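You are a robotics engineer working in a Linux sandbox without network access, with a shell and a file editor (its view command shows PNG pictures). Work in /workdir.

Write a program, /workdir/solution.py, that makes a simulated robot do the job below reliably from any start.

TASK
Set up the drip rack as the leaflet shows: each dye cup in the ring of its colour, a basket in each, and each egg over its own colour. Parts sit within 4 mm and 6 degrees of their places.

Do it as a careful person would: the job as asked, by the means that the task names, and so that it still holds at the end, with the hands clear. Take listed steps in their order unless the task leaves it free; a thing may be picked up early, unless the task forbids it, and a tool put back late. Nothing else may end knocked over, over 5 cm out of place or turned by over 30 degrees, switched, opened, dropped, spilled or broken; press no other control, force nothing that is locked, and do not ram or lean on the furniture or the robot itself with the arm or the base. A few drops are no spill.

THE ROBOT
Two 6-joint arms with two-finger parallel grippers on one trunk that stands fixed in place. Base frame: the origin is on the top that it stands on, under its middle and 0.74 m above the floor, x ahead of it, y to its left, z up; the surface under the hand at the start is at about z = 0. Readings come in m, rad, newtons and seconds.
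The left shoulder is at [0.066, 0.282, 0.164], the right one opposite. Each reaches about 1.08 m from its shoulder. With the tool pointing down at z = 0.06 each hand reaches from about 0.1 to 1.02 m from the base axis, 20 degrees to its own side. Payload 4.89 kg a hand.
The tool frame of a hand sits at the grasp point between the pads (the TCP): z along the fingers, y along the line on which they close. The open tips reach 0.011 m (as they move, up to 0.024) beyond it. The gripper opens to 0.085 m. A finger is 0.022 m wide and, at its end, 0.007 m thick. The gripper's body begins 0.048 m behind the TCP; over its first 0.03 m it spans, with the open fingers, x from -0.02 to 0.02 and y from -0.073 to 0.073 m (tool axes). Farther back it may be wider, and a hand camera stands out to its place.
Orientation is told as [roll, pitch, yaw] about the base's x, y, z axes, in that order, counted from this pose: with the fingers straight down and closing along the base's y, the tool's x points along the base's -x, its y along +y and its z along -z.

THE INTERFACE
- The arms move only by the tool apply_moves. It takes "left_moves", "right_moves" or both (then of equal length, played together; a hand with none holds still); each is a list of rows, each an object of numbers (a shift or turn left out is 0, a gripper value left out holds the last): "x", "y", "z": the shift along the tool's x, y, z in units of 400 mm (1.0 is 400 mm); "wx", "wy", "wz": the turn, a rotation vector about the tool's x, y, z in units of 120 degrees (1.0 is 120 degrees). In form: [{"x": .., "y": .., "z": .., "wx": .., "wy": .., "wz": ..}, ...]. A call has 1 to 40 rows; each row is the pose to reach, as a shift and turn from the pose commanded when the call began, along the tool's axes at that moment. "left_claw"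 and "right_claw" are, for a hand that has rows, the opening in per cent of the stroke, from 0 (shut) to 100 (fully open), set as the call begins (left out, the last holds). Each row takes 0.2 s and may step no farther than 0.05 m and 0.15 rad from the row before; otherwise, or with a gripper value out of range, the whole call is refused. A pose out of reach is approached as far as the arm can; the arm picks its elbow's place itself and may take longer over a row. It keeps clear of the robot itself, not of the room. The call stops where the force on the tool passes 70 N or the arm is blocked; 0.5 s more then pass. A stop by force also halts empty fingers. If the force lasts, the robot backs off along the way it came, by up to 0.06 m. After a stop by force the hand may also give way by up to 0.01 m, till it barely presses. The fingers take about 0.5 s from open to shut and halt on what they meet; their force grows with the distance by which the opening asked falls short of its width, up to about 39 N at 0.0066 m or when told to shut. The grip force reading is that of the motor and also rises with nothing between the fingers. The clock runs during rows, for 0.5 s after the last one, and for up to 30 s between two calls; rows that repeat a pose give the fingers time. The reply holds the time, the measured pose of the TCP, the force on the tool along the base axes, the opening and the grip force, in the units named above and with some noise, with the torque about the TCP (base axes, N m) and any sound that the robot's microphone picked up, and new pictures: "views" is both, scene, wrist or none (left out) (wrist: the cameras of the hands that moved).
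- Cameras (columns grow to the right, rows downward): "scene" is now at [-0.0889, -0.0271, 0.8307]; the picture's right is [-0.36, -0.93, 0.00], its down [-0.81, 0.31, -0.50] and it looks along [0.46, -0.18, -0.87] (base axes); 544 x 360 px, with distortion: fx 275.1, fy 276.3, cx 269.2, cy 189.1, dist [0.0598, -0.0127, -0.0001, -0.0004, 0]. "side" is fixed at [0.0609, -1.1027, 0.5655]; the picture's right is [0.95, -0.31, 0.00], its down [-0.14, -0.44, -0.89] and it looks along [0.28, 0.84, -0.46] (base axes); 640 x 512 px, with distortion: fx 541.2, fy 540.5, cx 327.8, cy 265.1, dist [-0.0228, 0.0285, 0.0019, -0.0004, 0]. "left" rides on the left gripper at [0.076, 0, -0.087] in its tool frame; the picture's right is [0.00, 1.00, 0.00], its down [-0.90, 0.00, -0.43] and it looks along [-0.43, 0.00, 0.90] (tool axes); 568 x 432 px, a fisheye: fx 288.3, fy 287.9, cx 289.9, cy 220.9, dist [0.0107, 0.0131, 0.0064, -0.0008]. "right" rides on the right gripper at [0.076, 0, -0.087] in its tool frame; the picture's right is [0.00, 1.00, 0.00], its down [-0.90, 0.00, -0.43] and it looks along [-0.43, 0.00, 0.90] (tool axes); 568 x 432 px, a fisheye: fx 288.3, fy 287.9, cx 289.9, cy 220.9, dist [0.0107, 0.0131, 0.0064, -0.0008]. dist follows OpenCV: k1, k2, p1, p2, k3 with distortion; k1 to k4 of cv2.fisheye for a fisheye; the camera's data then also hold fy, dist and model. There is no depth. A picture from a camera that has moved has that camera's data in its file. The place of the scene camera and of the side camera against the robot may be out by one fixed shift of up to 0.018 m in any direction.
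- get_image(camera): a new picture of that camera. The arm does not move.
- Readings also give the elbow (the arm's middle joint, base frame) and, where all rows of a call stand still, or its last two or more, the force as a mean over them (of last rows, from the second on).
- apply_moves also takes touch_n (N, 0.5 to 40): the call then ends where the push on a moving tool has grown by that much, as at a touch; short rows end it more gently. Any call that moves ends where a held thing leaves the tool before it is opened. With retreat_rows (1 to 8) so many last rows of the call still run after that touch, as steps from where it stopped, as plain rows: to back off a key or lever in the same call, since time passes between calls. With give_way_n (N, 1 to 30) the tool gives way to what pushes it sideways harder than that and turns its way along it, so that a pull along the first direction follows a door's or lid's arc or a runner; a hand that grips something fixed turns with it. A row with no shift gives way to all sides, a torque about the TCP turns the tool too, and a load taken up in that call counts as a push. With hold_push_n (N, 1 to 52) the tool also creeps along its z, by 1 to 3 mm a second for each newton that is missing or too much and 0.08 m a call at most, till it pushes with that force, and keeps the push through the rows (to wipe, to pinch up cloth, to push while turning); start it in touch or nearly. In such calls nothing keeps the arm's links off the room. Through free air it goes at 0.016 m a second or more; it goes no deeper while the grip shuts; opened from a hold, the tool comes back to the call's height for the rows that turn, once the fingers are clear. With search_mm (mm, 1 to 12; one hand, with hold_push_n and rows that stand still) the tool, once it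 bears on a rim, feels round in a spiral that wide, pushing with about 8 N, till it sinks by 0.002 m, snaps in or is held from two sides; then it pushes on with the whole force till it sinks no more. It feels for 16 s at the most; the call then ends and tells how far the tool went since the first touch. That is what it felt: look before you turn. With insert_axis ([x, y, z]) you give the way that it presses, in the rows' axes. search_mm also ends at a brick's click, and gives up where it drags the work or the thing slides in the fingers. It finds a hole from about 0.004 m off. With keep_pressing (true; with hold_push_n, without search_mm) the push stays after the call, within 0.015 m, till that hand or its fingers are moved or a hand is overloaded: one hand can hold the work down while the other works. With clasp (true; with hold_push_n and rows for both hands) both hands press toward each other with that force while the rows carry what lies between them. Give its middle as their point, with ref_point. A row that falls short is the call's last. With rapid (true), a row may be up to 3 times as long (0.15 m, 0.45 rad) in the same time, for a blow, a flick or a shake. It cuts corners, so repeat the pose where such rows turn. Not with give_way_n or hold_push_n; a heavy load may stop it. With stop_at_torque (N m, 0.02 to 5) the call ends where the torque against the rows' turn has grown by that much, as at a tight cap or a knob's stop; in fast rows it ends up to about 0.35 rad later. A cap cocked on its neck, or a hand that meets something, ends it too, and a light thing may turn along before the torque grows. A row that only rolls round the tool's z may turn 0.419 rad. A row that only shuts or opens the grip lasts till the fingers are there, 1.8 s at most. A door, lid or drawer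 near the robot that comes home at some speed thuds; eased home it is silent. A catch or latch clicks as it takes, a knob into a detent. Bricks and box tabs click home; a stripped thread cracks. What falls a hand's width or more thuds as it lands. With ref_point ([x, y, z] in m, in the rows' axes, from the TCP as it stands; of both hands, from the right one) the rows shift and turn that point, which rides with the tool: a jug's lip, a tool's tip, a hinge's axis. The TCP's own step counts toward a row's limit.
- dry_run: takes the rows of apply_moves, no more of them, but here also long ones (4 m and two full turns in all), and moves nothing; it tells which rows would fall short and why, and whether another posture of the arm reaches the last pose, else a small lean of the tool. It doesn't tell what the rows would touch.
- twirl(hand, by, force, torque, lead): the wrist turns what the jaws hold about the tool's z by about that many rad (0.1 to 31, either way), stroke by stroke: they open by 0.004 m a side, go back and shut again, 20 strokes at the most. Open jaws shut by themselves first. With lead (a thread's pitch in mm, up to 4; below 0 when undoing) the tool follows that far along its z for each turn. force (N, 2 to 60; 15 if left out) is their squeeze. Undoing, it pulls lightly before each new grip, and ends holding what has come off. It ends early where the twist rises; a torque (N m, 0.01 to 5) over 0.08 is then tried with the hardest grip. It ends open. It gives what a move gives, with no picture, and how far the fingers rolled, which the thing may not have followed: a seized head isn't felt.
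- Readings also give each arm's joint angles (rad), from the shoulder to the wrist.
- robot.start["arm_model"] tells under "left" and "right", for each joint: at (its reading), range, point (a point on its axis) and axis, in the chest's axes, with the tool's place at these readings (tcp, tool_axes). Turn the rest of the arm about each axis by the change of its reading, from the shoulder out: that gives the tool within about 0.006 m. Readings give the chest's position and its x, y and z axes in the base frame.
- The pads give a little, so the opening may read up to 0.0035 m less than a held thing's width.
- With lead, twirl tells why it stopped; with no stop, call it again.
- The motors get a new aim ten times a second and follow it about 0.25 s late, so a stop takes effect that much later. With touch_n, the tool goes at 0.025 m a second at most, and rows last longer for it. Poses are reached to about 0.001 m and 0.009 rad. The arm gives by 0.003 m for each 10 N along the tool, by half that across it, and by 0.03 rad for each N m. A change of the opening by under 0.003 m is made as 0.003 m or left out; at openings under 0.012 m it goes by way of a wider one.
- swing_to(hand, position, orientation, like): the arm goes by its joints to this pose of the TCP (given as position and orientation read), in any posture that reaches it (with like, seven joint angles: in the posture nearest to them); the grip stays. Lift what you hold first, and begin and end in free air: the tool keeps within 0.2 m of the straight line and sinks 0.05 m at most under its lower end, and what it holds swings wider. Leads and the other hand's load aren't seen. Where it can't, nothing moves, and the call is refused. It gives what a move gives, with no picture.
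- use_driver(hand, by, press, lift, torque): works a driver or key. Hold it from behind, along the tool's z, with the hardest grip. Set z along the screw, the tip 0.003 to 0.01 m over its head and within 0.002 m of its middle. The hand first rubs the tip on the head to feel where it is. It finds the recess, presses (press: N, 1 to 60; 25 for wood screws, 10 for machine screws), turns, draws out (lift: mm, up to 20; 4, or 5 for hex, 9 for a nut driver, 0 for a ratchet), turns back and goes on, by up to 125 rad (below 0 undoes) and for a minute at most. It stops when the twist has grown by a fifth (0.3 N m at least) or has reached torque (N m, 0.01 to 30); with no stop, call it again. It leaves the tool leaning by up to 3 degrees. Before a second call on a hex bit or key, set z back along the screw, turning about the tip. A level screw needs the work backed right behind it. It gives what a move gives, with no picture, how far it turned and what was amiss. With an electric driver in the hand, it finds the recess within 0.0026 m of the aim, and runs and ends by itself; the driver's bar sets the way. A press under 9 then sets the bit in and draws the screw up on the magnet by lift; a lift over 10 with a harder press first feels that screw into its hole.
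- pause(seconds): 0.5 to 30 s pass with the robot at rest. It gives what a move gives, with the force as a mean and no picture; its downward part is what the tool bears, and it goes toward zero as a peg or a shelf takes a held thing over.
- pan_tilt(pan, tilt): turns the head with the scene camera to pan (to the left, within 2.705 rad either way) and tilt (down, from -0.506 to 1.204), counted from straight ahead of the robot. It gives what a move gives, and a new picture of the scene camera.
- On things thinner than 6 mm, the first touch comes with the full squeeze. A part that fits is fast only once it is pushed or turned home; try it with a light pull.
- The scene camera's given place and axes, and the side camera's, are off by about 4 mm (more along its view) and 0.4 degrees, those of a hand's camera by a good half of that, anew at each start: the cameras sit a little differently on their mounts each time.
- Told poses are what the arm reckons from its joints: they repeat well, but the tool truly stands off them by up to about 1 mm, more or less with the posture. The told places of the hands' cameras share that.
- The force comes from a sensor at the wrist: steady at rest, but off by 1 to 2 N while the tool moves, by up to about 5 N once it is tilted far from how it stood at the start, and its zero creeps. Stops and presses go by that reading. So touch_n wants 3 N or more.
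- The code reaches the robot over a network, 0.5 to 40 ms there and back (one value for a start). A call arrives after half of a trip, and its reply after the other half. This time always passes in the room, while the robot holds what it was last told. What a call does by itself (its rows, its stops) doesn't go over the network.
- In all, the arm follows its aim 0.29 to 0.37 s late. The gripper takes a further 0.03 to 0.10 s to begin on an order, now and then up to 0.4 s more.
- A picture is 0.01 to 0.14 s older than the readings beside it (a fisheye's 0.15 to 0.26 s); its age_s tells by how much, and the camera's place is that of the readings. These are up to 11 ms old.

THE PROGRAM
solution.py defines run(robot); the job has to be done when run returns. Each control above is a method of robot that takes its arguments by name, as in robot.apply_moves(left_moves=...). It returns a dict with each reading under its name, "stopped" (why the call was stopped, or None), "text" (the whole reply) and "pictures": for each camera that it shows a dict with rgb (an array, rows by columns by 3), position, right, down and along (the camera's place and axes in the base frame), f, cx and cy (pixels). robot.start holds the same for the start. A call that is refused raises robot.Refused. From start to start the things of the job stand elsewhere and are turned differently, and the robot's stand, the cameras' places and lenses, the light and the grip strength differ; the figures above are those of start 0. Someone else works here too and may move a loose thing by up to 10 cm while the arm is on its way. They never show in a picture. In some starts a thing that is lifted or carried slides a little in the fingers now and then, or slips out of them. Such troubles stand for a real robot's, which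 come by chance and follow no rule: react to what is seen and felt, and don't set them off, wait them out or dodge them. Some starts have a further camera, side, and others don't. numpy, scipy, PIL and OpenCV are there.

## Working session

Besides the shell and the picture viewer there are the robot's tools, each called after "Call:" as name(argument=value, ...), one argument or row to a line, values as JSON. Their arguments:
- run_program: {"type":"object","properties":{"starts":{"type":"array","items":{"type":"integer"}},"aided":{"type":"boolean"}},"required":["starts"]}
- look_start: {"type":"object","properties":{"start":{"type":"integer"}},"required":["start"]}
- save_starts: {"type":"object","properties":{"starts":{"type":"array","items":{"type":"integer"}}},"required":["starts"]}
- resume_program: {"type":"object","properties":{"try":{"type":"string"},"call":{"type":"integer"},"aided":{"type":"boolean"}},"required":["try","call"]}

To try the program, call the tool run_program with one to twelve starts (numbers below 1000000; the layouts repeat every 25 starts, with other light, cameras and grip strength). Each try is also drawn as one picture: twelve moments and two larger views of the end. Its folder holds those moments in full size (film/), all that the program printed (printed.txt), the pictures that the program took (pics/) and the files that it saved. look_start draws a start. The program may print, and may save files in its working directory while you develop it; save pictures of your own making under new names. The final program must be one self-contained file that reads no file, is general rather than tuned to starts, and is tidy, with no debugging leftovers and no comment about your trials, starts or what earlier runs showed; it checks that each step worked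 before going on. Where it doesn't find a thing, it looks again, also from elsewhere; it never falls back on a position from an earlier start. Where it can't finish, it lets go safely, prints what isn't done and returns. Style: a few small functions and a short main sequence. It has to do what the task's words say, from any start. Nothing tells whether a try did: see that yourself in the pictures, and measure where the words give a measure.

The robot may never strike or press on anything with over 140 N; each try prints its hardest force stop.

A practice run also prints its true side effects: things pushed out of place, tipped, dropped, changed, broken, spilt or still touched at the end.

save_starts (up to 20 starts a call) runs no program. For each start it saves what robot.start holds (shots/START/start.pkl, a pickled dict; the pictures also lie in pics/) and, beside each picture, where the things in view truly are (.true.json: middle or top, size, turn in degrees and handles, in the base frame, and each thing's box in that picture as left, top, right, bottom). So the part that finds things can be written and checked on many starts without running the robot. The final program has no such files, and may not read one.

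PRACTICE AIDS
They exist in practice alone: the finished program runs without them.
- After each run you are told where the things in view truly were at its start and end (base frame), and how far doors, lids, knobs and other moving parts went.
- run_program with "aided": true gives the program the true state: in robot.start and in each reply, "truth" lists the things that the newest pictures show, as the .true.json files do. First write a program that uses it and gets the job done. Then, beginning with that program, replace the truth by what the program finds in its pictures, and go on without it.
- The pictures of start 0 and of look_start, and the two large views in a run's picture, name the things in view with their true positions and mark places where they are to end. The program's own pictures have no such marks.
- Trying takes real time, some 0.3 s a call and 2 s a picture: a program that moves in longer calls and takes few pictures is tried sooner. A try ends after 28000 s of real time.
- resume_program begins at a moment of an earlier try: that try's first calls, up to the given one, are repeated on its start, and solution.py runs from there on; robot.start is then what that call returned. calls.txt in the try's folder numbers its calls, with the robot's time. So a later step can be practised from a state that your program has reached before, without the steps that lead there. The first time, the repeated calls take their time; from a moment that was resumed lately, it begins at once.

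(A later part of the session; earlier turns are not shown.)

```bash
cd /workdir && ls && wc -l src/*.py dev.py rl.py
```

```text
__pycache__
base0.py
build.sh
cam0.py
data.py
dev.py
kin0.py
m1.py
m2.py
m3.py
m4.py
m5.py
m6.py
pics
plotlay.py
prog.py
rl.py
runs
shots
solution.py
src
start0
stub.py
t1.py
t10.py
t11.py
t12.py
t13.py
t14.py
t15.py
t16.py
t17.py
t18.py
t19.py
t2.py
t20.py
t21.py
t3.py
t4.py
t5.py
t6.py
t7.py
t8.py
t9.py
tmp
truth.py
viz.py
   55 src/10_head.py
   91 src/15_shapes.py
  111 src/20_arm.py
  269 src/30_vision.py
  119 src/40_plan.py
  230 src/50_job.py
   87 dev.py
   23 rl.py
  985 total
```

```bash
cd /workdir && cat src/10_head.py src/15_shapes.py src/20_arm.py
```

```text
"""Set up the drip rack: cups in their rings, a basket in each cup, each egg upright over its colour."""
from dataclasses import dataclass, replace
from functools import cached_property

import cv2
import numpy as np
from scipy import ndimage
from scipy.spatial import cKDTree
from scipy.spatial.transform import Rotation

X, Y, Z = np.eye(3)
DOWN = np.diag([-1.0, 1.0, -1.0, 1.0])      # the tool with its fingers straight down


# ---------------------------------------------------------------- frames

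def frame(shift=(0, 0, 0), turn=(0, 0, 0)):
    """4x4 poses from shifts and rotation vectors."""
    shift, turn = np.broadcast_arrays(np.asarray(shift, float), np.asarray(turn, float))
    pose = np.tile(np.eye(4), shift.shape[:-1] + (1, 1))
    pose[..., :3, :3] = Rotation.from_rotvec(turn.reshape(-1, 3).copy()).as_matrix().reshape(turn.shape + (3,))
    pose[..., :3, 3] = shift
    return pose


def about(axis, degrees):
    return frame(turn=np.radians(degrees)[..., None] * axis)


def carry(pose, points):
    """Points of a frame, told in the frame that the pose is given in."""
    return points @ np.swapaxes(pose[..., :3, :3], -1, -2) + pose[..., None, :3, 3]


def rotvec(pose):
    return Rotation.from_matrix(pose[..., :3, :3]).as_rotvec()


def dot(a, b):
    return (a * b).sum(-1)


def norm(a):
    return np.linalg.norm(a, axis=-1)


def unit(a):
    return a / (norm(a)[..., None] + 1e-12)


def tilt(pose, sign=1):
    """Degrees between the z axis of a pose and the vertical."""
    return np.degrees(np.arccos(np.clip(sign * pose[..., 2, 2], -1, 1)))


# ---------------------------------------------------------------- the things of the job

COLOURS = ('red', 'yellow', 'green', 'blue')
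RING_PITCH, RING_HEIGHT = 0.088, 0.05
TAB_RADIUS, TAB_TOP = 0.0348, 0.0295      # in the basket's frame: on its flange, x toward the tab


def grid(*axes):
    return np.stack(np.meshgrid(*axes, indexing='ij'), -1).reshape(-1, len(axes))


def box(low, high, step=0.004):
    return grid(*(np.linspace(a, b, int((b - a) / step) + 2) for a, b in zip(low, high)))


def lathe(radii, heights, count=60):
    """Points of a shape that is round about its z axis."""
    radii, heights = (np.reshape(a, (-1, 1, 1)) for a in np.broadcast_arrays(radii, heights))
    angles = np.linspace(0, 2 * np.pi, count, endpoint=False)[:, None]
    return (radii * (np.cos(angles) * X + np.sin(angles) * Y) + heights * Z).reshape(-1, 3)


def spun(pose, count):
    return about(Z, np.arange(count) * 360 / count) @ pose


@dataclass(eq=False)
class Kind:
    name: str
    outlines: list      # convex pieces: (points, 1 if the thing lies inside their outline, -1 if outside)
    skin: np.ndarray    # points all over it
    mark: tuple         # seen from above: height, inner and outer radius, radius at which it is surely past
    rests: np.ndarray   # the poses in which it stays put
    seat: float = 0.0   # height of its frame in the finished rack
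    sunk: float = 0.0   # height up to which it is hidden there


@dataclass(eq=False)
class Part:
    kind: Kind
    colour: str
    pose: np.ndarray
    match: float = 0.0      # how well the pictures bear it out, 0 to 1
    views: tuple = ()       # those that show it well
    floor: float = -1.0     # below this height it is hidden in what holds it

    @property
    def place(self):
        return self.pose[:3, 3]


def kinds():
    along = np.cos(np.linspace(0, np.pi, 31))
    egg = lathe(0.0212 * np.sqrt(1 - along ** 2) * (1 - 0.09 * along), 0.0277 * along)
    cup = lathe([0.027, 0.033, 0.034], [-0.0375, 0.035, 0.0378])
    tab = box((TAB_RADIUS - 0.0015, -0.01, 0), (TAB_RADIUS + 0.0015, 0.01, TAB_TOP))
    flange, foot = lathe(0.0375, [-0.0025, 0]), lathe(0.0145, -0.018)
    ring = lathe(0.0413, 0)
    lying = frame(0.0215 * Z) @ about(Y, 90)
    return (Kind('ring', [(ring, 1), (lathe(0.0315, 0), -1)], ring, (RING_HEIGHT, 0.0315, 0.0413, 0.046),
                 frame([RING_HEIGHT * Z])),
            Kind('cup', [(cup, 1)], lathe(np.linspace(0.028, 0.034, 16), np.linspace(-0.0375, 0.0375, 16)),
                 (0.045, 0, 0.03, 0.05), frame([0.0375 * Z]), 0.0555, 0.055),
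            Kind('basket', [(flange, 1), (lathe(0.026, 0), -1), (foot, -1)],
                 np.r_[flange, tab, lathe([0.026, 0.03, 0.034, 0.029, 0.018], [0, 0, 0, -0.01, -0.0215])],
                 (0.0215, 0.026, 0.0375, 0.042), frame([0.0215 * Z]), 0.096, 0.088),
            Kind('egg', [(egg, 1)], egg, (0.025, 0, 0.018, 0.033),
                 np.r_[spun(lying, 6), frame(0.035 * Z) @ about(Y, np.array([0, 180]))], 0.1005, 0.098))


RING, CUP, BASKET, EGG = kinds()
SPOKES = carry(spun(np.eye(4), 6), np.linspace((0.02, 0, -0.017), (0.025, 0, -0.009), 4)).reshape(-1, 3)
TAB_EDGE = grid([0.034], np.linspace(-0.006, 0.006, 5), [0.0275])


def fingertip(opening):
    """How far the fingers reach beyond the TCP."""
    return np.sqrt(0.0575 ** 2 - (opening / 2 - 0.0055) ** 2) - 0.033


def gripper(opening):
    """Balls (x, y, z, radius) that fill the gripper and its camera, in the tool frame."""
    finger = np.r_[grid([-0.01, 0, 0.01], [0.001, 0.006], [-0.001], [0.001]),
                   grid([-0.007, 0, 0.007], [0.0035], [-0.006, -0.013], [0.004]),
                   grid([-0.005, 0.005], [0.007], [-0.022, -0.032], [0.007]),
                   [[0, 0.012, -0.043, 0.014], [0, 0.015, -0.057, 0.017], [0, 0.012, -0.075, 0.021]]]
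    side = np.r_[finger + [0, opening / 2, fingertip(opening), 0],
                 [[0, 0.012, -0.068, 0.021], [0, 0.03, -0.08, 0.024], [0, 0.02, -0.1, 0.032]]]
    return np.r_[side, side * [1, -1, 1, 1], [[0, 0, -0.125, 0.042], [0.05, 0, -0.11, 0.02], [0.076, 0, -0.087, 0.027]]]


# ---------------------------------------------------------------- the arms

UPPER, FORE, SIDEWAYS, WRIST, HAND = 0.425, 0.392, 0.134, 0.1, 0.242      # link lengths
STROKE = 0.085
PARKED = np.array([1.57, -0.45, 1.1, 0.65, 1.57, 0.0])      # joints with the arm folded behind its base
READY = np.array([0.0, -0.25, 1.8, 1.55, 1.57, 0.0])        # joints with the hand high in front of its base


class Arm:
    """Kinematics and moves of one arm. The left arm is the mirror image of the right one."""

    def __init__(self, robot, name):
        model = robot.start['arm_model'][name]
        self.robot, self.name, self.reply = robot, name, robot.start
        self.mirror = np.array([1, -1 if name == 'left' else 1, 1])
        self.base = np.add(model['point'][0], robot.start['chest position'])
        self.limits = np.delete(model['range'], 2, 0)

    @property
    def pose(self):
        turn = Rotation.from_euler('xyz', self.reply[self.name + '_orientation'])
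        return frame(self.reply[self.name + '_position'], turn.as_rotvec()) @ DOWN

    @property
    def joints(self):
        return np.delete(self.reply[self.name + '_joint angles'], 2)

    @property
    def gap(self):
        return self.reply[self.name + '_finger_gap']

    def inverse(self, pose):
        """Joints for tool poses, elbow up; NaN where out of reach."""
        x, z = pose[..., :3, 0] * self.mirror, pose[..., :3, 2] * self.mirror
        wrist = (pose[..., :3, 3] - self.base) * self.mirror - HAND * z
        with np.errstate(invalid='ignore'):
            pan = np.arctan2(wrist[..., 1], wrist[..., 0]) - np.arcsin(SIDEWAYS / norm(wrist[..., :2]))
            out = np.stack([np.cos(pan), np.sin(pan), 0 * pan], -1)
            pitch = np.arctan2(-dot(z, out), -z[..., 2])
            link = np.cos(pitch)[..., None] * out - np.sin(pitch)[..., None] * Z
            a, b = dot(wrist - WRIST * link, out), (wrist - WRIST * link)[..., 2]
            elbow = np.arccos((a * a + b * b - UPPER ** 2 - FORE ** 2) / (2 * UPPER * FORE))
            lift = np.arctan2(a, b) - np.arctan2(FORE * np.sin(elbow), UPPER + FORE * np.cos(elbow))
            q = np.stack([pan, lift, elbow, lift + elbow - pitch, np.arccos(dot(z, np.cross(Z, out))),
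                          np.arctan2(dot(x, np.cross(link, z)), -dot(x, link))], -1)
        inside = (q > self.limits[:, 0] + 0.08) & (q < self.limits[:, 1] - 0.08) & (elbow[..., None] > 0.25)
        return np.where(inside.all(-1, keepdims=True), q, np.nan)

    def forward(self, q):
        """Tool poses, and the links as (start, end, radius) from the base outward."""
        pan, lift, elbow, wrist1, wrist2, roll = np.moveaxis(q, -1, 0)[..., None]
        out = np.cos(pan) * X + np.sin(pan) * Y
        side = np.cross(Z, out)
        bend = UPPER * (np.sin(lift) * out + np.cos(lift) * Z)
        w1 = bend + FORE * (np.sin(lift + elbow) * out + np.cos(lift + elbow) * Z)
        link = np.cos(lift + elbow - wrist1) * out - np.sin(lift + elbow - wrist1) * Z
        z = np.cross(side, link) * np.sin(wrist2) + side * np.cos(wrist2)
        x = np.cross(link, z) * np.sin(roll) - link * np.cos(roll)
        w2, w3 = w1 + SIDEWAYS * side, w1 + SIDEWAYS * side + WRIST * link
        links = [(0 * out - 0.16 * Z, 0 * out + 0.02 * Z, 0.06), (0.038 * side, 0.158 * side, 0.06),
                 (0.138 * side, bend + 0.138 * side, 0.05), (bend + 0.027 * side, bend + 0.147 * side, 0.055),
                 (bend, w1, 0.04), (w1 - 0.013 * side, w2, 0.05), (w2, w3, 0.05), (w3 - 0.02 * z, w3 + 0.1 * z, 0.045)]
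        pose = frame(self.base + (w3 + HAND * z) * self.mirror)
        pose[..., :3, :3] = np.stack([x * self.mirror, np.cross(z * self.mirror, x * self.mirror), z * self.mirror], -1)
        return pose, [(self.base + a * self.mirror, self.base + b * self.mirror, r) for a, b, r in links]

    def rows(self, poses):
        """Rows for a run of poses, with rotation vectors that go on smoothly past half a turn."""
        steps, rows, last = np.linalg.inv(self.pose) @ poses, [], np.zeros(3)
        for step, turn in zip(steps, rotvec(steps)):
            last = min(turn, turn - 2 * np.pi * unit(turn), key=lambda other: norm(other - last))
            values = np.r_[step[:3, 3] / 0.4, last / np.radians(120)]
            rows.append(dict(zip(('x', 'y', 'z', 'wx', 'wy', 'wz'), values.tolist())))
        return rows

    def call(self, rows, opening=None, **options):
        if opening is not None:
            options[self.name + '_claw'] = float(np.clip(100 * opening / STROKE, 0, 100))
        self.reply = self.robot.apply_moves(**{self.name + '_moves': rows}, **options)
        return not self.reply['stopped']

    def follow(self, poses, step=0.035, **options):
        """Move through densely spaced poses. False if the arm was stopped on the way."""
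        lengths = np.maximum(norm(np.diff(poses[:, :3, 3], axis=0)) / step,
                             norm(rotvec(np.linalg.inv(poses[:-1]) @ poses[1:])) / 0.11)
        along = np.r_[0, np.cumsum(lengths)]
        marks = np.linspace(0, along[-1], int(along[-1]) + 2)[1:]
        poses = poses[np.searchsorted(along, marks - 1e-9)]
        return all(self.call(self.rows(run), **options) for run in np.array_split(poses, len(poses) // 24 + 1))

    def straight(self, goal, **options):
        start, share = self.pose, np.linspace(0, 1, 200)[:, None]
        poses = frame(share * (goal - start)[:3, 3]) @ start @ frame(turn=share * rotvec(np.linalg.inv(start) @ goal))
        return self.follow(poses, **options)

    def swing(self, q):
        """Go by the joints to a posture, in stages short enough to keep the path known."""
        stages = int(np.abs(q - self.joints).max() / 0.9) + 1
        for stage in np.linspace(self.joints, q, stages + 1)[1:]:
            pose = self.forward(stage)[0] @ DOWN
            self.reply = self.robot.swing_to(
                hand=self.name, position=pose[:3, 3].tolist(), like=np.insert(stage, 2, 0).tolist(),
                orientation=Rotation.from_matrix(pose[:3, :3]).as_euler('xyz').tolist())

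    def fold(self, posture):
        """Raise the hand above the base, turn the base, and take a posture."""
        self.swing(np.r_[self.joints[0], PARKED[1:5], self.joints[5]])
        self.swing(np.r_[posture[0], PARKED[1:5], posture[5]])
        self.swing(posture)
```

```bash
cd /workdir && cat src/30_vision.py
```

```text
# ---------------------------------------------------------------- seeing

FLAT = np.array([0.02, 0.02, 1e-5, 1e-4, 1e-4, 0.5])    # slack of a fit: shifts and turns, base axes
FREE = np.array([0.005, 0.005, 0.005, 0.1, 0.1, 0.1])
MOUNT = np.array([0.002, 0.002, 0.002, 0.005, 0.005, 0.005])
CELL = 0.003
TABLE_X, TABLE_Y = np.arange(-0.1, 0.8, CELL), np.arange(-1.3, 0.5, CELL)


class Camera:
    """What is learnt about the hand's camera: how it sits on its mount, and how it shows the table's wood."""

    def __init__(self):
        self.mount, self.wood = np.eye(4), (0.15, -0.65)

    def shades(self, rgb):
        """How much each pixel has of each colour, and where it may show the bare table."""
        red, green, blue = np.moveaxis(np.log(rgb + 4), -1, 0)
        u, v = red - green, blue - green
        wood = (abs(u - 0.2) < 0.15) & (abs(v + 0.7) < 0.4)
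        if wood.mean() > 0.3:
            self.wood = np.median(u[wood]), np.median(v[wood])
        u, v = u - self.wood[0], v - self.wood[1]
        margins = {'red': np.minimum(u - 0.25, u + 0.5 * v - 0.1), 'yellow': np.minimum(-v - 0.3, 0.4 - abs(u)),
                   'green': np.minimum(-u - 0.45, -v - 0.3 * u), 'blue': np.minimum(-u - 0.35, v + 0.3 * u - 0.1)}
        maps = {name: np.clip(margin / 0.25 + 0.8, 0, 3) for name, margin in margins.items()}
        plain = cv2.morphologyEx(green, cv2.MORPH_GRADIENT, np.ones((3, 3))) < 0.2
        wood = plain & (cv2.blur(u - 0.3 * v, (3, 3)) > -0.055) & (u < 0.25) & (v > -0.45)
        usual = cv2.resize(ndimage.median_filter(green[::8, ::8], 15), green.shape[::-1])
        for name, mask in (('wood', wood), ('bare', wood & (green < usual + 0.22))):
            maps[name] = cv2.dilate(cv2.erode(np.float32(mask), np.ones((11, 11))), np.ones((9, 9)))
        return dict(maps, white=2 * np.minimum(red, blue + 0.3))


class View:
    """A picture from the hand's camera."""

    def __init__(self, camera, picture, tool, opening):
        self.lens, self.mount, self.told, self.planes = picture, camera.mount, np.eye(4), {}
        self.told[:3] = np.transpose([picture[key] for key in ('right', 'down', 'along', 'position')])
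        rgb = cv2.GaussianBlur(picture['rgb'].astype(np.float32), (0, 0), 0.7)
        clear = cv2.erode(np.float32(cv2.blur(rgb.max(-1), (3, 3)) > 4), np.ones((7, 7)), borderValue=0)
        balls = gripper(opening)[:-2]
        for centre, radius in zip(self.local(carry(tool, balls[:, :3])), balls[:, 3]):
            size = picture['f'] * radius / norm(centre) + 3
            cv2.circle(clear, self.pixels(centre).astype(int).tolist(), int(size), 0, -1)
        self.maps = dict(camera.shades(rgb), rgb=rgb, clear=clear)

    def local(self, points):
        return carry(np.linalg.inv(self.told @ self.mount), points)

    def pixels(self, points):
        """Where points of the camera's frame show in the picture."""
        off = norm(points[..., :2])[..., None] + 1e-9
        angle = np.arctan2(off, points[..., 2:])
        bent = angle * np.polyval(np.r_[self.lens['dist'][::-1], 1], angle * angle)
        return points[..., :2] * bent / off * [self.lens['f'], self.lens['fy']] + [self.lens['cx'], self.lens['cy']]

    def read(self, name, pixels):
        count, image = pixels.size // 2, self.maps[name]
        rows = np.resize(pixels.astype(np.float32), (count // 256 + 1, 256, 2))
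        values = cv2.remap(image, rows, None, cv2.INTER_LINEAR).reshape(-1, *image.shape[2:])
        return values[:count].reshape(pixels.shape[:-1] + image.shape[2:])

    def table(self, height):
        """Where the cells of a level plane over the table show."""
        if height not in self.planes:
            cells = grid(TABLE_X, TABLE_Y, [height]).reshape(len(TABLE_X), -1, 3)
            self.planes[height] = self.pixels(self.local(cells)).astype(np.float32)
        return self.planes[height]

    def outline(self, points, count=48):
        """Evenly spaced points on the silhouette of a convex piece, and its outward normals in the picture."""
        pixels = self.pixels(points)
        flat = points[:, :2] / points[:, 2:]
        hull = cv2.convexHull(flat.astype(np.float32), returnPoints=False)[:, 0]
        hull = np.r_[hull, hull[0]]
        along = np.r_[0, np.cumsum(norm(np.diff(pixels[hull], axis=0)))]
        marks = np.linspace(0, along[-1], count, endpoint=False)
        rim = np.stack([np.interp(marks, along, values) for values in points[hull].T], -1)
        ahead = self.pixels(np.roll(rim, -1, 0)) - self.pixels(np.roll(rim, 1, 0))
        return rim, unit(ahead[:, ::-1] * [1, -1])

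    def edges(self, colour, points, normals, reach):
        """For each outline point: pixels along its normal to the edge of the colour, and how sure that is."""
        start = self.pixels(points)
        steps = np.linspace(-1, 1, 21) * (reach * self.lens['f'] / norm(points) + 1)[:, None]

        def at(name, offsets):
            return self.read(name, start[:, None] + offsets[..., None] * normals[:, None])

        def slope(offsets):
            return norm(at('rgb', offsets + 0.8) - at('rgb', offsets - 0.8))

        change = np.clip(at(colour, steps - 2) - at(colour, steps + 2), 0, 1)
        best = np.argmax(change * np.sqrt(slope(steps)), 1)[:, None]
        near = np.take_along_axis(steps, best, 1) + np.linspace(-1.5, 1.5, 13)
        peak = slope(near)
        peak = np.maximum(peak - 0.6 * peak.max(1, keepdims=True), 0) + 1e-9
        return dot(near, peak) / peak.sum(1), np.take_along_axis(change, best, 1)[:, 0]


def traces(part, views, reach):
    """Per view and outline: the view, the points in its frame, their normals, edge offsets and certainties."""
    for view in views:
        centre = view.local(part.place[None])[0]
        if centre[2] > 0.5 * norm(centre):
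            for piece, side, *colour in part.kind.outlines:
                points, normals = view.outline(view.local(carry(part.pose, piece)))
                shown = view.read('clear', view.pixels(points)) > 0.9
                shown &= carry(view.told @ view.mount, points)[:, 2] > part.floor
                if shown.sum() > 12:
                    points, normals = points[shown], side * normals[shown]
                    yield view, points, normals, *view.edges(*colour or [part.colour], points, normals, reach)


def slopes(view, points, normals, centre):
    """How far outline points move along their normals as a part, or else the camera, shifts and turns."""
    pull = np.stack([dot(view.pixels(points + 1e-5 * axis) - view.pixels(points), normals) / 1e-5 for axis in (X, Y, Z)], -1)
    to_base = (view.told @ view.mount)[:3, :3].T
    return np.c_[pull @ to_base, np.cross(points - view.local(centre[None]), pull) @ to_base, -pull, np.cross(pull, points)]


def fit(part, views, slack, reaches=(0.008, 0.004, 0.002, 0.001)):
    """The part, moved so that its outlines lie on the edges in the pictures.

    With twelve values of slack, the last six let the camera move on its mount as well.
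    """
    change, moved = np.zeros(len(slack)), replace(part)
    for reach in reaches:
        found = list(traces(moved, views, reach))
        if not found:
            break
        rates = np.concatenate([slopes(*trace[:3], moved.place) for trace in found])[:, :len(slack)]
        offsets, sure = np.concatenate([trace[3:] for trace in found], 1)
        step = np.zeros(len(slack))
        for width in np.array([4, 2, 1, 1]) * (0.4 + 200 * reach):
            weighted = rates.T * sure / (1 + ((offsets - rates @ step) / width) ** 2) ** 2
            step = np.linalg.solve(weighted @ rates + np.diag(slack ** -2), weighted @ offsets - change / slack ** 2)
        change += step
        moved.pose = frame(part.place + change[:3], change[3:6]) @ frame(-part.place) @ part.pose
        if len(slack) > 6:
            views[0].mount[:] = frame(change[6:9], change[9:])
    agree = {}
    for view, _, _, offsets, sure in traces(moved, views, 0.001):
        agree.setdefault(view, []).extend(sure / (1 + offsets ** 2))
    agree = {view: np.sum(values) / max(len(values), 30) for view, values in agree.items()}
    moved.match = sum(sorted(agree.values())[-3:]) / min(len(views), 3)
    moved.views = [view for view in agree if agree[view] > 0.7 * max(agree.values())]
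    return moved


def spots(kind, colour, views, count):
    """The places that look most like a kind of thing in the pictures, laid flat on the table."""
    height, inner, outer, past = kind.mark
    radius = CELL * np.hypot(*np.mgrid[-20:21, -20:21])
    on, off = (radius >= inner) & (radius <= outer), (abs(radius - past - 0.004) < 0.004) | (radius < inner - 0.012)
    total, shown = 0, 1
    for view in views:
        pixels = view.table(height)
        shade = view.read(colour, pixels).clip(max=2 if colour in COLOURS else None)
        whole = cv2.erode(view.read('clear', pixels), np.uint8(radius < past)) > 0.9
        total, shown = total + whole * cv2.filter2D(shade, -1, on / on.sum() - off / off.sum()), shown + whole
    likeness = total / shown
    rows, columns = np.nonzero((likeness == cv2.dilate(likeness, np.ones((15, 15)))) & (likeness > 0.1))
    best = np.argsort(-likeness[rows, columns])[:count]
    return np.c_[TABLE_X[rows], TABLE_Y[columns], 0 * rows][best]


def turned(basket):
    """A basket, spun so that its spokes, and then the top of its tab, lie on white in the pictures."""
    if basket.kind is not BASKET:
        return basket

    def whiteness(marks, poses):
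        for view in basket.views:
            pixels = view.pixels(view.local(carry(poses, marks)))
            flange = np.median(view.read('white', view.pixels(view.local(carry(basket.pose, lathe(0.032, 0))))))
            yield np.where(view.read('clear', pixels) > 0.9, view.read('white', pixels) - flange, 0)

    poses = basket.pose @ about(Z, np.arange(60))
    score = sum((white.mean(1) for white in whiteness(SPOKES, poses)), np.zeros(60))
    poses = poses[np.argmax(score)] @ spun(np.eye(4), 6)
    score = sum((np.clip(white.mean(1) + 0.7, -1.5, 0) for white in whiteness(TAB_EDGE, poses)), np.zeros(6))
    return replace(basket, pose=poses[np.argmax(score)])


def recognise(kind, colour, spot, views):
    """The best fit of a kind of thing at rest near a spot."""
    parts = [fit(Part(kind, colour, frame(spot) @ rest), views, FLAT) for rest in kind.rests]
    return turned(max(parts, key=lambda part: part.match))


def find(kind, colour, views, known, count=1):
    """Up to so many things of a kind that the pictures show apart from the known ones."""
    found = []
    tried = [recognise(kind, colour, spot, views) for spot in spots(kind, colour, views, count + 3)]
    for part in sorted(tried, key=lambda part: -part.match):
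        if part.match > 0.45 and all(norm(part.place - other.place) > 0.035 for other in known + found):
            found.append(part)
    return found[:count]


def find_rack(views):
    """The rack, its frame on the table with x toward the back, and the place of each ring in that frame."""
    rings = [max((recognise(RING, colour, spot, views) for spot in spots(RING, colour, views, 3)),
                 key=lambda ring: ring.match) for colour in COLOURS]
    places = np.array([ring.place for ring in rings]) - RING_HEIGHT * Z
    middle = places.mean(0)
    row = np.linalg.svd(places - middle)[2][0]
    row *= np.sign(row[1])
    slots = {colour: (round(dot(place - middle, row) / RING_PITCH - 0.5) + 0.5) * RING_PITCH * Y
             for colour, place in zip(COLOURS, places)}
    outlines = [(points + slots[colour] + RING_HEIGHT * Z, side, colour) for colour in COLOURS for points, side in RING.outlines]
    kind = Kind('rack', outlines, box((-0.048, -0.19, 0.002), (0.048, 0.19, RING_HEIGHT), 0.008), (), [])
    return fit(Part(kind, '', frame(middle, -np.arcsin(row[0]) * Z)), views, FLAT), slots


def unknown(view, parts):
    """Where a picture shows something other than the gripper and the known parts."""
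    mask = view.maps['clear'].copy()
    for part in parts:
        points = view.local(carry(part.pose, part.kind.skin))
        points = points[points[:, 2] > 0.3 * norm(points)]
        if len(points):
            hull = cv2.convexHull(view.pixels(points).astype(np.int32))
            cv2.polylines(cv2.fillConvexPoly(mask, hull, 0), [hull], True, 0, 9)
    return mask


class Room:
    """The space left by the wall and by whatever else stands on the table: where the table shows through."""
    VOXEL, TALLEST = 0.006, 0.275
    CORNER, SIZE = np.array([-0.03, -1.25, 0.003]), (140, 300, 70)

    def __init__(self, views, parts, base):
        for view in views:
            view.maps['unknown'] = unknown(view, parts)
        cells = self.CORNER + self.VOXEL * grid(*map(np.arange, self.SIZE[:2]), [0])
        bare, strange = self.votes(views, 'bare', cells)
        table = (bare > np.maximum(strange, 1)).reshape(self.SIZE[:2]).sum(1) > 5
        covered = (strange > 3 * bare) & (norm(cells[:, :2] - base[:2]) > 0.12)
        covered = ndimage.binary_opening(covered.reshape(self.SIZE[:2]), np.ones((4, 4))).ravel()
        blocked = np.zeros((len(cells), self.SIZE[2]), bool)
        blocked[covered, :2] = True
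        for layer in range(2, int(self.TALLEST / self.VOXEL)):
            wood, strange = self.votes(views, 'wood', cells[covered] + layer * self.VOXEL * Z)
            covered[covered] = strange >= 3 * wood
            blocked[:, layer] = covered
        blocked = blocked.reshape(self.SIZE)
        blocked[np.nonzero(table)[0].max() + 1:] = True
        self.space = self.VOXEL * (ndimage.distance_transform_edt(~blocked) - ndimage.distance_transform_edt(blocked))

    @staticmethod
    def votes(views, name, points):
        """How many pictures show the table at each point, and how many something strange."""
        table = strange = 0
        for view in views:
            pixels = view.pixels(view.local(points))
            counts, wood = view.read('unknown', pixels) > 0.9, view.read(name, pixels) > 0.5
            table, strange = table + (counts & wood), strange + (counts & ~wood)
        return table, strange

    def clearance(self, points):
        """Distance of points to the nearest such thing; below zero inside it."""
        index = np.moveaxis(points - self.CORNER, -1, 0) / self.VOXEL
        return ndimage.map_coordinates(self.space, index, order=1, mode='nearest') - self.VOXEL / 2
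```

```bash
cd /workdir && cat src/40_plan.py src/50_job.py
```

```text
# ---------------------------------------------------------------- planning

LIFT = 0.15     # how far the hand stays above a grip on its way
POLE = (np.array([-0.06, 0, 0]), np.array([-0.1, 0, 0.85]), 0.04)      # carries the robot's head


@dataclass(eq=False)
class Grip:
    pose: np.ndarray    # of the tool, in the part's frame
    width: float        # of the part between the pads
    opening: float      # before and after
    cost: float
    group: tuple        # grips of one group differ only by a spin about the part's axis
    final: bool         # exact enough to put the part in the rack

    @cached_property
    def balls(self):
        return np.r_[gripper(self.opening), gripper(self.width)[:6], gripper(self.width)[:6] * [1, -1, 1, 1]]


def grips(kind, point, depth, width, opening, spins, cost=0.0, corner=0.0, axes=np.eye(4), final=True):
    """Grips at all leans on a point of a part, so deep between the pads, that clear the part itself."""
    found, skin, balls = [], cKDTree(kind.skin), gripper(opening)
    for lean in range(-180, 180, 15):
        contact = frame((corner * np.sign(lean), 0, depth - fingertip(width)))
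        for spin in spins:
            pose = frame(point) @ about(Z, spin) @ axes @ about(Y, lean) @ DOWN @ contact
            if (skin.query(carry(pose, balls[:, :3]))[0] > balls[:, 3] + 0.002).all():
                found.append(Grip(pose, width, opening, cost, (width, lean, spin * (kind is BASKET)), final))
    return found


SPINS = range(0, 360, 15)
GRIPS = {CUP: grips(CUP, 0.0345 * Z, 0.017, 0.0675, STROKE, SPINS),
         BASKET: grips(BASKET, -0.001 * Z, 0.009, 0.074, STROKE, SPINS),
         EGG: grips(EGG, 0 * Z, 0.006, 0.0425, 0.064, SPINS, corner=0.005)
         + grips(EGG, 0 * Z, 0.003, 0.042, 0.054, SPINS, 3)
         + grips(EGG, 0 * Z, 0.012, 0.055, 0.072, [0], 4, axes=about(X, 90), final=False)}


def to_link(points, start, end, radius):
    start, axis = start[..., None, :], (end - start)[..., None, :]
    return norm(points - start - np.clip(dot(points - start, axis) / dot(axis, axis), 0, 1)[..., None] * axis) - radius


def beads(links):
    """Centres and radii of balls along links."""
    centres = [start + share * (end - start) for start, end, _ in links for share in np.linspace(0, 1, 6)]
    return np.stack(centres, -2), np.repeat([link[2] for link in links], 6)


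def short_of(margin, clearance, scale):
    return (np.maximum(margin - clearance, 0) / scale) ** 2


def raised(pose, height):
    return frame(np.asarray(height)[..., None] * Z) @ pose


class Planner:
    """Weighs poses and ways of one arm against the robot itself, the known things and the rest of the room."""

    def __init__(self, arm, fixed, clearance, things):
        self.arm, self.clearance = arm, clearance
        self.fixed = [POLE, *fixed]
        self.things = cKDTree(np.concatenate([[-Z], *(carry(thing.pose, thing.kind.skin) for thing in things)]))

    def hazard(self, tools, balls):
        """The cost of each tool pose; infinite where the arm can't be there or would touch something."""
        q = self.arm.inverse(tools)
        able, cost = ~np.isnan(q[:, 0]), np.full(len(tools), np.inf)
        if not able.any():
            return cost
        balls = np.broadcast_to(balls, (len(tools),) + balls.shape[-2:])[able]
        hand, sizes, links = carry(tools[able], balls[..., :3]), balls[..., 3], self.arm.forward(q[able])[1]
        (wrist, wrist_sizes), (upper, upper_sizes) = beads(links[5:]), beads(links[1:5])
        own = np.min([(to_link(hand, *link) - sizes).min(1) for link in links[:3] + links[4:5] + self.fixed]
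                     + [(to_link(wrist, *link) - wrist_sizes).min(1) for link in links[:3] + self.fixed]
                     + [(to_link(upper, *link) - upper_sizes).min(1) for link in self.fixed], 0)
        near = (np.minimum(self.things.query(hand, distance_upper_bound=0.06)[0], hand[..., 2]) - sizes).min(1)
        free = np.c_[self.clearance(hand) - sizes, self.clearance(wrist) - wrist_sizes].min(1)
        costs = short_of(0.05, own, 0.015) + short_of(0.008, near, 0.004) + short_of(0.015, free, 0.007)
        cost[able] = np.where((own < 0.028) | (near < 0.0005), np.inf, costs)
        return cost

    def effort(self, tools, balls):
        """The cost of coming straight down to each tool pose, and of leaving it."""
        balls = np.broadcast_to(balls, (len(tools),) + balls.shape[-2:])
        lean, askew = tilt(tools, -1), np.degrees(np.arcsin(np.clip(tools[:, 2, 1], -1, 1)))
        worst = np.where((lean < 63) & (abs(askew) < 25), 0, np.inf)
        for height in (0, LIFT, 0.012, 0.025, 0.04, 0.06, 0.09, 0.12):
            left = worst < np.inf
            worst[left] = np.maximum(worst[left], self.hazard(raised(tools[left], height), balls[left]))
        return worst + (lean / 40) ** 2 + (askew / 8) ** 2

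    def efforts(self, kind, pose):
        return self.effort(pose @ np.array([grip.pose for grip in GRIPS[kind]]), np.array([grip.balls for grip in GRIPS[kind]]))

    def route(self, goal, balls):
        """Cost and poses of the safest way to a tool pose, with the arm drawn up more or less at both ends."""
        ends, ways = np.array([self.arm.joints, self.arm.inverse(goal)]), []
        drawn_up = np.c_[ends[:, 0], np.tile(READY[1:5], (2, 1)), ends[:, 5]]
        for shares in grid([0, 0.3, 0.6, 1], [0, 0.3, 0.6, 1]):
            stops = np.r_[ends[:1], ends + shares[:, None] * (drawn_up - ends), ends[1:]]
            way = self.arm.forward(np.linspace(stops[:-1], stops[1:], 200, axis=1).reshape(-1, 6))[0]
            hazards = self.hazard(way[8::8], balls)
            ways.append((hazards.max() + hazards.mean() + 3 * norm(np.diff(way[:, :3, 3], axis=0)).sum(), way))
        return min(ways, key=lambda way: way[0])


def best_grip(kind, first, second, final):
    """Cost and grip for taking a part where its grips cost `first` and leaving it where they cost `second`."""
    least = {}
    for grip, cost in zip(GRIPS[kind], second):
        least[grip.group] = min(cost, least.get(grip.group, np.inf))
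    costs = [cost + least[grip.group] + grip.cost if grip.final or not final else np.inf for grip, cost in zip(GRIPS[kind], first)]
    return min(costs), GRIPS[kind][np.argmin(costs)]


# ---------------------------------------------------------------- the job

NEAR = 0.05         # height of the last look before a grip or a release
SQUEEZE = 0.0035    # by how much the opening asked falls short of a part's width
DETOUR = 4          # cost of setting a part down on the way
SWEEP = np.r_[frame(grid([0.46], np.linspace(0.2, -0.85, 7), [0.33]), -np.pi / 2 * Z),
              frame(grid([0.33], np.linspace(-0.95, 0.1, 7), [0.33]), np.pi / 2 * Z)] @ DOWN
OVER_RACK = frame([(0, 0, 0.2), (-0.03, -0.06, 0.2), (-0.03, 0.06, 0.2), (0, 0, 0.2)]) @ about(Z, np.array([90, 0, 0, -90])) @ DOWN


class Mishap(Exception):
    """A step didn't work out."""


def check(fine, trouble):
    if not fine:
        raise Mishap(trouble)


class Job:
    """The right arm at work, and what it knows of the table."""

    def __init__(self, robot):
        self.arm, spare = Arm(robot, 'right'), Arm(robot, 'left')
        spare.fold(PARKED)
        if not abs(self.arm.inverse(self.arm.pose) - self.arm.joints).max() < 0.1:
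            self.arm.fold(READY)
        tool, links = spare.forward(spare.joints)
        self.fixed = links + [(links[-1][1], tool[:3, 3], 0.08)]
        self.camera, self.rack, self.slots, self.parts = Camera(), None, {}, []
        self.clearance = lambda points: np.minimum(points[..., 2] - Room.TALLEST, 0.66 - points[..., 0])
        self.load = None        # the part in the hand, with its pose in the tool frame
        self.grip = self.origin = None      # how it is held, and where the tool took it

    def planner(self, but=None):
        return Planner(self.arm, self.fixed, self.clearance, [part for part in [self.rack, *self.parts] if part not in (None, but)])

    def seat(self, kind, colour):
        return self.rack.pose @ frame(self.slots[colour] + kind.seat * Z)

    def move(self, goal, **options):
        check(self.arm.straight(goal, **options), 'the arm was stopped')

    def travel(self, goal):
        balls = gripper(self.arm.gap)
        if self.load:
            balls = np.r_[balls, np.insert(carry(self.load.pose, self.load.kind.skin[::23]), 3, 0.01, 1)]
        check(not np.isnan(self.arm.inverse(goal)).any(), 'out of reach')
        cost, way = self.planner().route(goal, balls)
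        check(cost < np.inf, 'no free way')
        check(self.arm.follow(way, step=0.04), 'the arm was stopped')

    def lower(self, goal):
        """Come down to a pose until the tool is there or touches something; how far it stays short of it."""
        self.move(raised(goal, 0.04))
        self.arm.straight(goal, step=0.005, touch_n=5)
        return norm(self.arm.pose[:3, 3] - goal[:3, 3])

    def look(self, pose=None):
        if pose is not None:
            self.travel(pose)
        self.arm.call([{}, {}], views='wrist')
        return View(self.camera, self.arm.reply['pictures']['right'], self.arm.pose, self.arm.gap)

    def survey(self):
        views = [self.look(pose) for pose in SWEEP]
        if not self.rack:
            self.rack, self.slots = find_rack(views)
            views += [self.look(self.rack.pose @ pose) for pose in OVER_RACK]
            self.rack = fit(self.rack, views, np.r_[FLAT, MOUNT])
            for view in views:
                view.planes.clear()
        self.parts = [part for part in self.parts if part.floor > 0]
        for kind in (CUP, EGG, BASKET):
            for colour, count in ([('white', 4)] if kind is BASKET else zip(COLOURS, [1] * 4)):
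                count -= sum((part.kind, part.colour) == (kind, colour) for part in self.parts)
                self.parts += find(kind, colour, views, self.parts, count) if count else []
        self.clearance = Room(views, [self.rack, *self.parts], self.arm.base).clearance

    def locate(self, part):
        """Look at a part again and make sure that it is still there."""
        seen = fit(part, [self.look()], FLAT)
        self.note('locate', seen)
        check(seen.match > 0.3 and norm(seen.place - part.place) < 0.008, f'the {part.colour} {part.kind.name} has gone')
        if part.floor < 0:
            part.pose, part.views = seen.pose, [*part.views, *seen.views]
            part.pose = turned(part).pose

    def note(self, *what):
        pass

    def holding(self):
        return self.load is not None and self.arm.gap > self.grip.width - SQUEEZE + 0.001

    def take(self, part, grip):
        self.travel(raised(part.pose @ grip.pose, LIFT))
        planned = part.pose
        self.locate(part)
        check(norm(rotvec(np.linalg.inv(planned) @ part.pose)) < 0.35, 'it is turned otherwise')
        self.move(raised(part.pose @ grip.pose, NEAR), opening=grip.opening)
        self.locate(part)
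        self.grip, self.origin = grip, part.pose @ grip.pose
        self.note('grip', part)
        check(self.lower(self.origin) < 0.004, 'something is in the way of the fingers')
        self.arm.call([{}] * 4, grip.width - SQUEEZE)
        self.parts.remove(part)
        self.load = Part(part.kind, part.colour, np.linalg.inv(grip.pose))
        check(self.holding(), 'the grip missed')
        self.move(raised(self.arm.pose, LIFT), step=0.02)

    def watch_load(self):
        """See that the part is still in the hand, and follow it if it has slid."""
        view = self.look()
        check(self.holding(), 'the part slipped out')
        believed = replace(self.load, pose=self.arm.pose @ self.load.pose)
        seen, still = fit(believed, [view], FREE), fit(believed, [view], FREE, ())
        self.note('load', seen, still)
        if seen.match > still.match + 0.08:
            self.load.pose = np.linalg.inv(self.arm.pose) @ seen.pose

    def aim(self, goals):
        """The best tool pose for leaving the load at one of some goals, and that goal."""
        drops = np.repeat(np.arange(0.0005, 0.016, 0.002), len(goals))
        goals = np.tile(goals, (8, 1, 1))
        tools = raised(goals @ np.linalg.inv(self.load.pose), drops)
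        costs = self.planner().effort(tools, self.grip.balls) + (drops / 0.006) ** 2
        best = np.argmin(costs)
        check(costs[best] < np.inf, 'there is no room to put the part down')
        self.aimed = costs[best], drops[best]
        return tools[best], goals[best]

    def put(self, goal):
        self.watch_load()
        tool, goal = self.aim(goal @ spun(np.eye(4), 1 if self.load.kind is BASKET else 24))
        self.travel(raised(tool, LIFT))
        self.watch_load()
        self.move(raised(self.aim([goal])[0], NEAR), step=0.02)
        self.watch_load()
        tool = self.aim([goal])[0]
        self.note('aim', *self.aimed)
        check(self.lower(tool) < 0.012, 'something is in the way of the part')
        self.arm.call([{}] * 4, self.grip.opening)
        part, self.load = replace(self.load, pose=goal), None
        if goal[2, 3] > 0.05:
            part.floor = part.kind.sunk
        self.parts.append(part)
        self.move(raised(tool, NEAR), step=0.015)
        self.move(raised(tool, LIFT), opening=STROKE)
        self.locate(part)

    def around(self, part):
        """Tool poses from which the camera sees a part from several sides, as low as there is room for."""
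        poses = []
        for side in (45, 135, 225, 315):
            turns, leans = grid([side, side - 20, side + 20], [-40, -25, -10]).T
            tools = frame(part.place) @ about(Z, turns) @ about(Y, leans) @ DOWN @ frame(-0.075 * Z)
            costs = self.planner().effort(tools, gripper(STROKE)) + (leans + 40) / 8
            poses += [tools[np.argmin(costs)]] if costs.min() < 6 else []
        return poses

    def stops(self, kind):
        """Poses on the freest spots of the table where a part can be set down."""
        spots = grid(np.linspace(-0.9, 0.12, 36), np.linspace(0.16, 0.55, 14), [0])[:, [1, 0, 2]]
        free = np.minimum(self.clearance(spots), self.planner().things.query(spots)[0]).clip(max=0.13)
        score = free - 0.5 * (norm(spots - self.arm.base) - 0.5) ** 2
        best = [band[np.argmax(score[band])] for band in np.split(np.arange(len(spots)), 3)]
        return [frame(spots[index]) @ rest for index in best if free[index] > 0.05 for rest in spun(kind.rests[0], 12)]

    def plan(self, part, colour, detours=False):
        """Cost, grip and goal of the best next move that brings a part toward its seat."""
        kind, planner, seat = part.kind, self.planner(part), self.seat(part.kind, colour)
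        first, last = planner.efforts(kind, part.pose), planner.efforts(kind, raised(seat, 0.007 if kind is EGG else 0.001))
        plans = [(*best_grip(kind, first, last, True), seat)]
        for stop in self.stops(kind) if detours and plans[0][0] > DETOUR + 3 else []:
            between = planner.efforts(kind, raised(stop, 0.001))
            cost, grip = best_grip(kind, first, between, False)
            plans.append((cost + DETOUR + best_grip(kind, between, last, True)[0], grip, stop))
        return min(plans, key=lambda plan: plan[0])

    def in_seat(self, kind, colour):
        return [part for part in self.parts if part.kind is kind and norm(part.place - self.seat(kind, colour)[:3, 3]) < 0.015]

    def wanted(self, kind):
        """Pairs of a part and the colour of the ring that it could go to."""
        return [(part, colour) for colour in COLOURS if not self.in_seat(kind, colour)
                and (kind is not EGG or self.in_seat(BASKET, colour))
                for part in self.parts if part.kind is kind and part.floor < 0 and part.colour in (colour, 'white')]

    def bring(self, pairs):
        part, colour = min(pairs, key=lambda pair: self.plan(*pair)[0])
        cost, grip, goal = self.plan(part, colour, detours=True)
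        self.note('plan', part, colour, cost, grip, goal)
        check(cost < np.inf, 'no grip')
        self.take(part, grip)
        self.put(goal)

    def rise(self):
        self.arm.straight(raised(self.arm.pose, max(0.19 - self.arm.pose[2, 3], 0.02)), step=0.02)

    def let_go(self):
        """Put back what is still held, and raise the open hand."""
        self.arm.call([{}] * 2)
        if self.holding():
            self.rise()
            self.travel(raised(self.origin, LIFT))
            self.lower(self.origin)
        if self.load:
            self.arm.call([{}] * 4, self.grip.opening)
        self.load = None
        self.rise()
        self.arm.call([{}] * 2, STROKE)

    def fill(self, kind):
        for _ in range(9):
            if not self.wanted(kind):
                return
            try:
                self.bring(self.wanted(kind))
            except Mishap as mishap:
                self.note('mishap', mishap, self.arm.reply['stopped'])
                self.let_go()
                self.survey()


def run(robot):
    job = Job(robot)
    job.survey()
    for kind in (CUP, BASKET, EGG):
        job.fill(kind)
        job.note('stage', kind)
```

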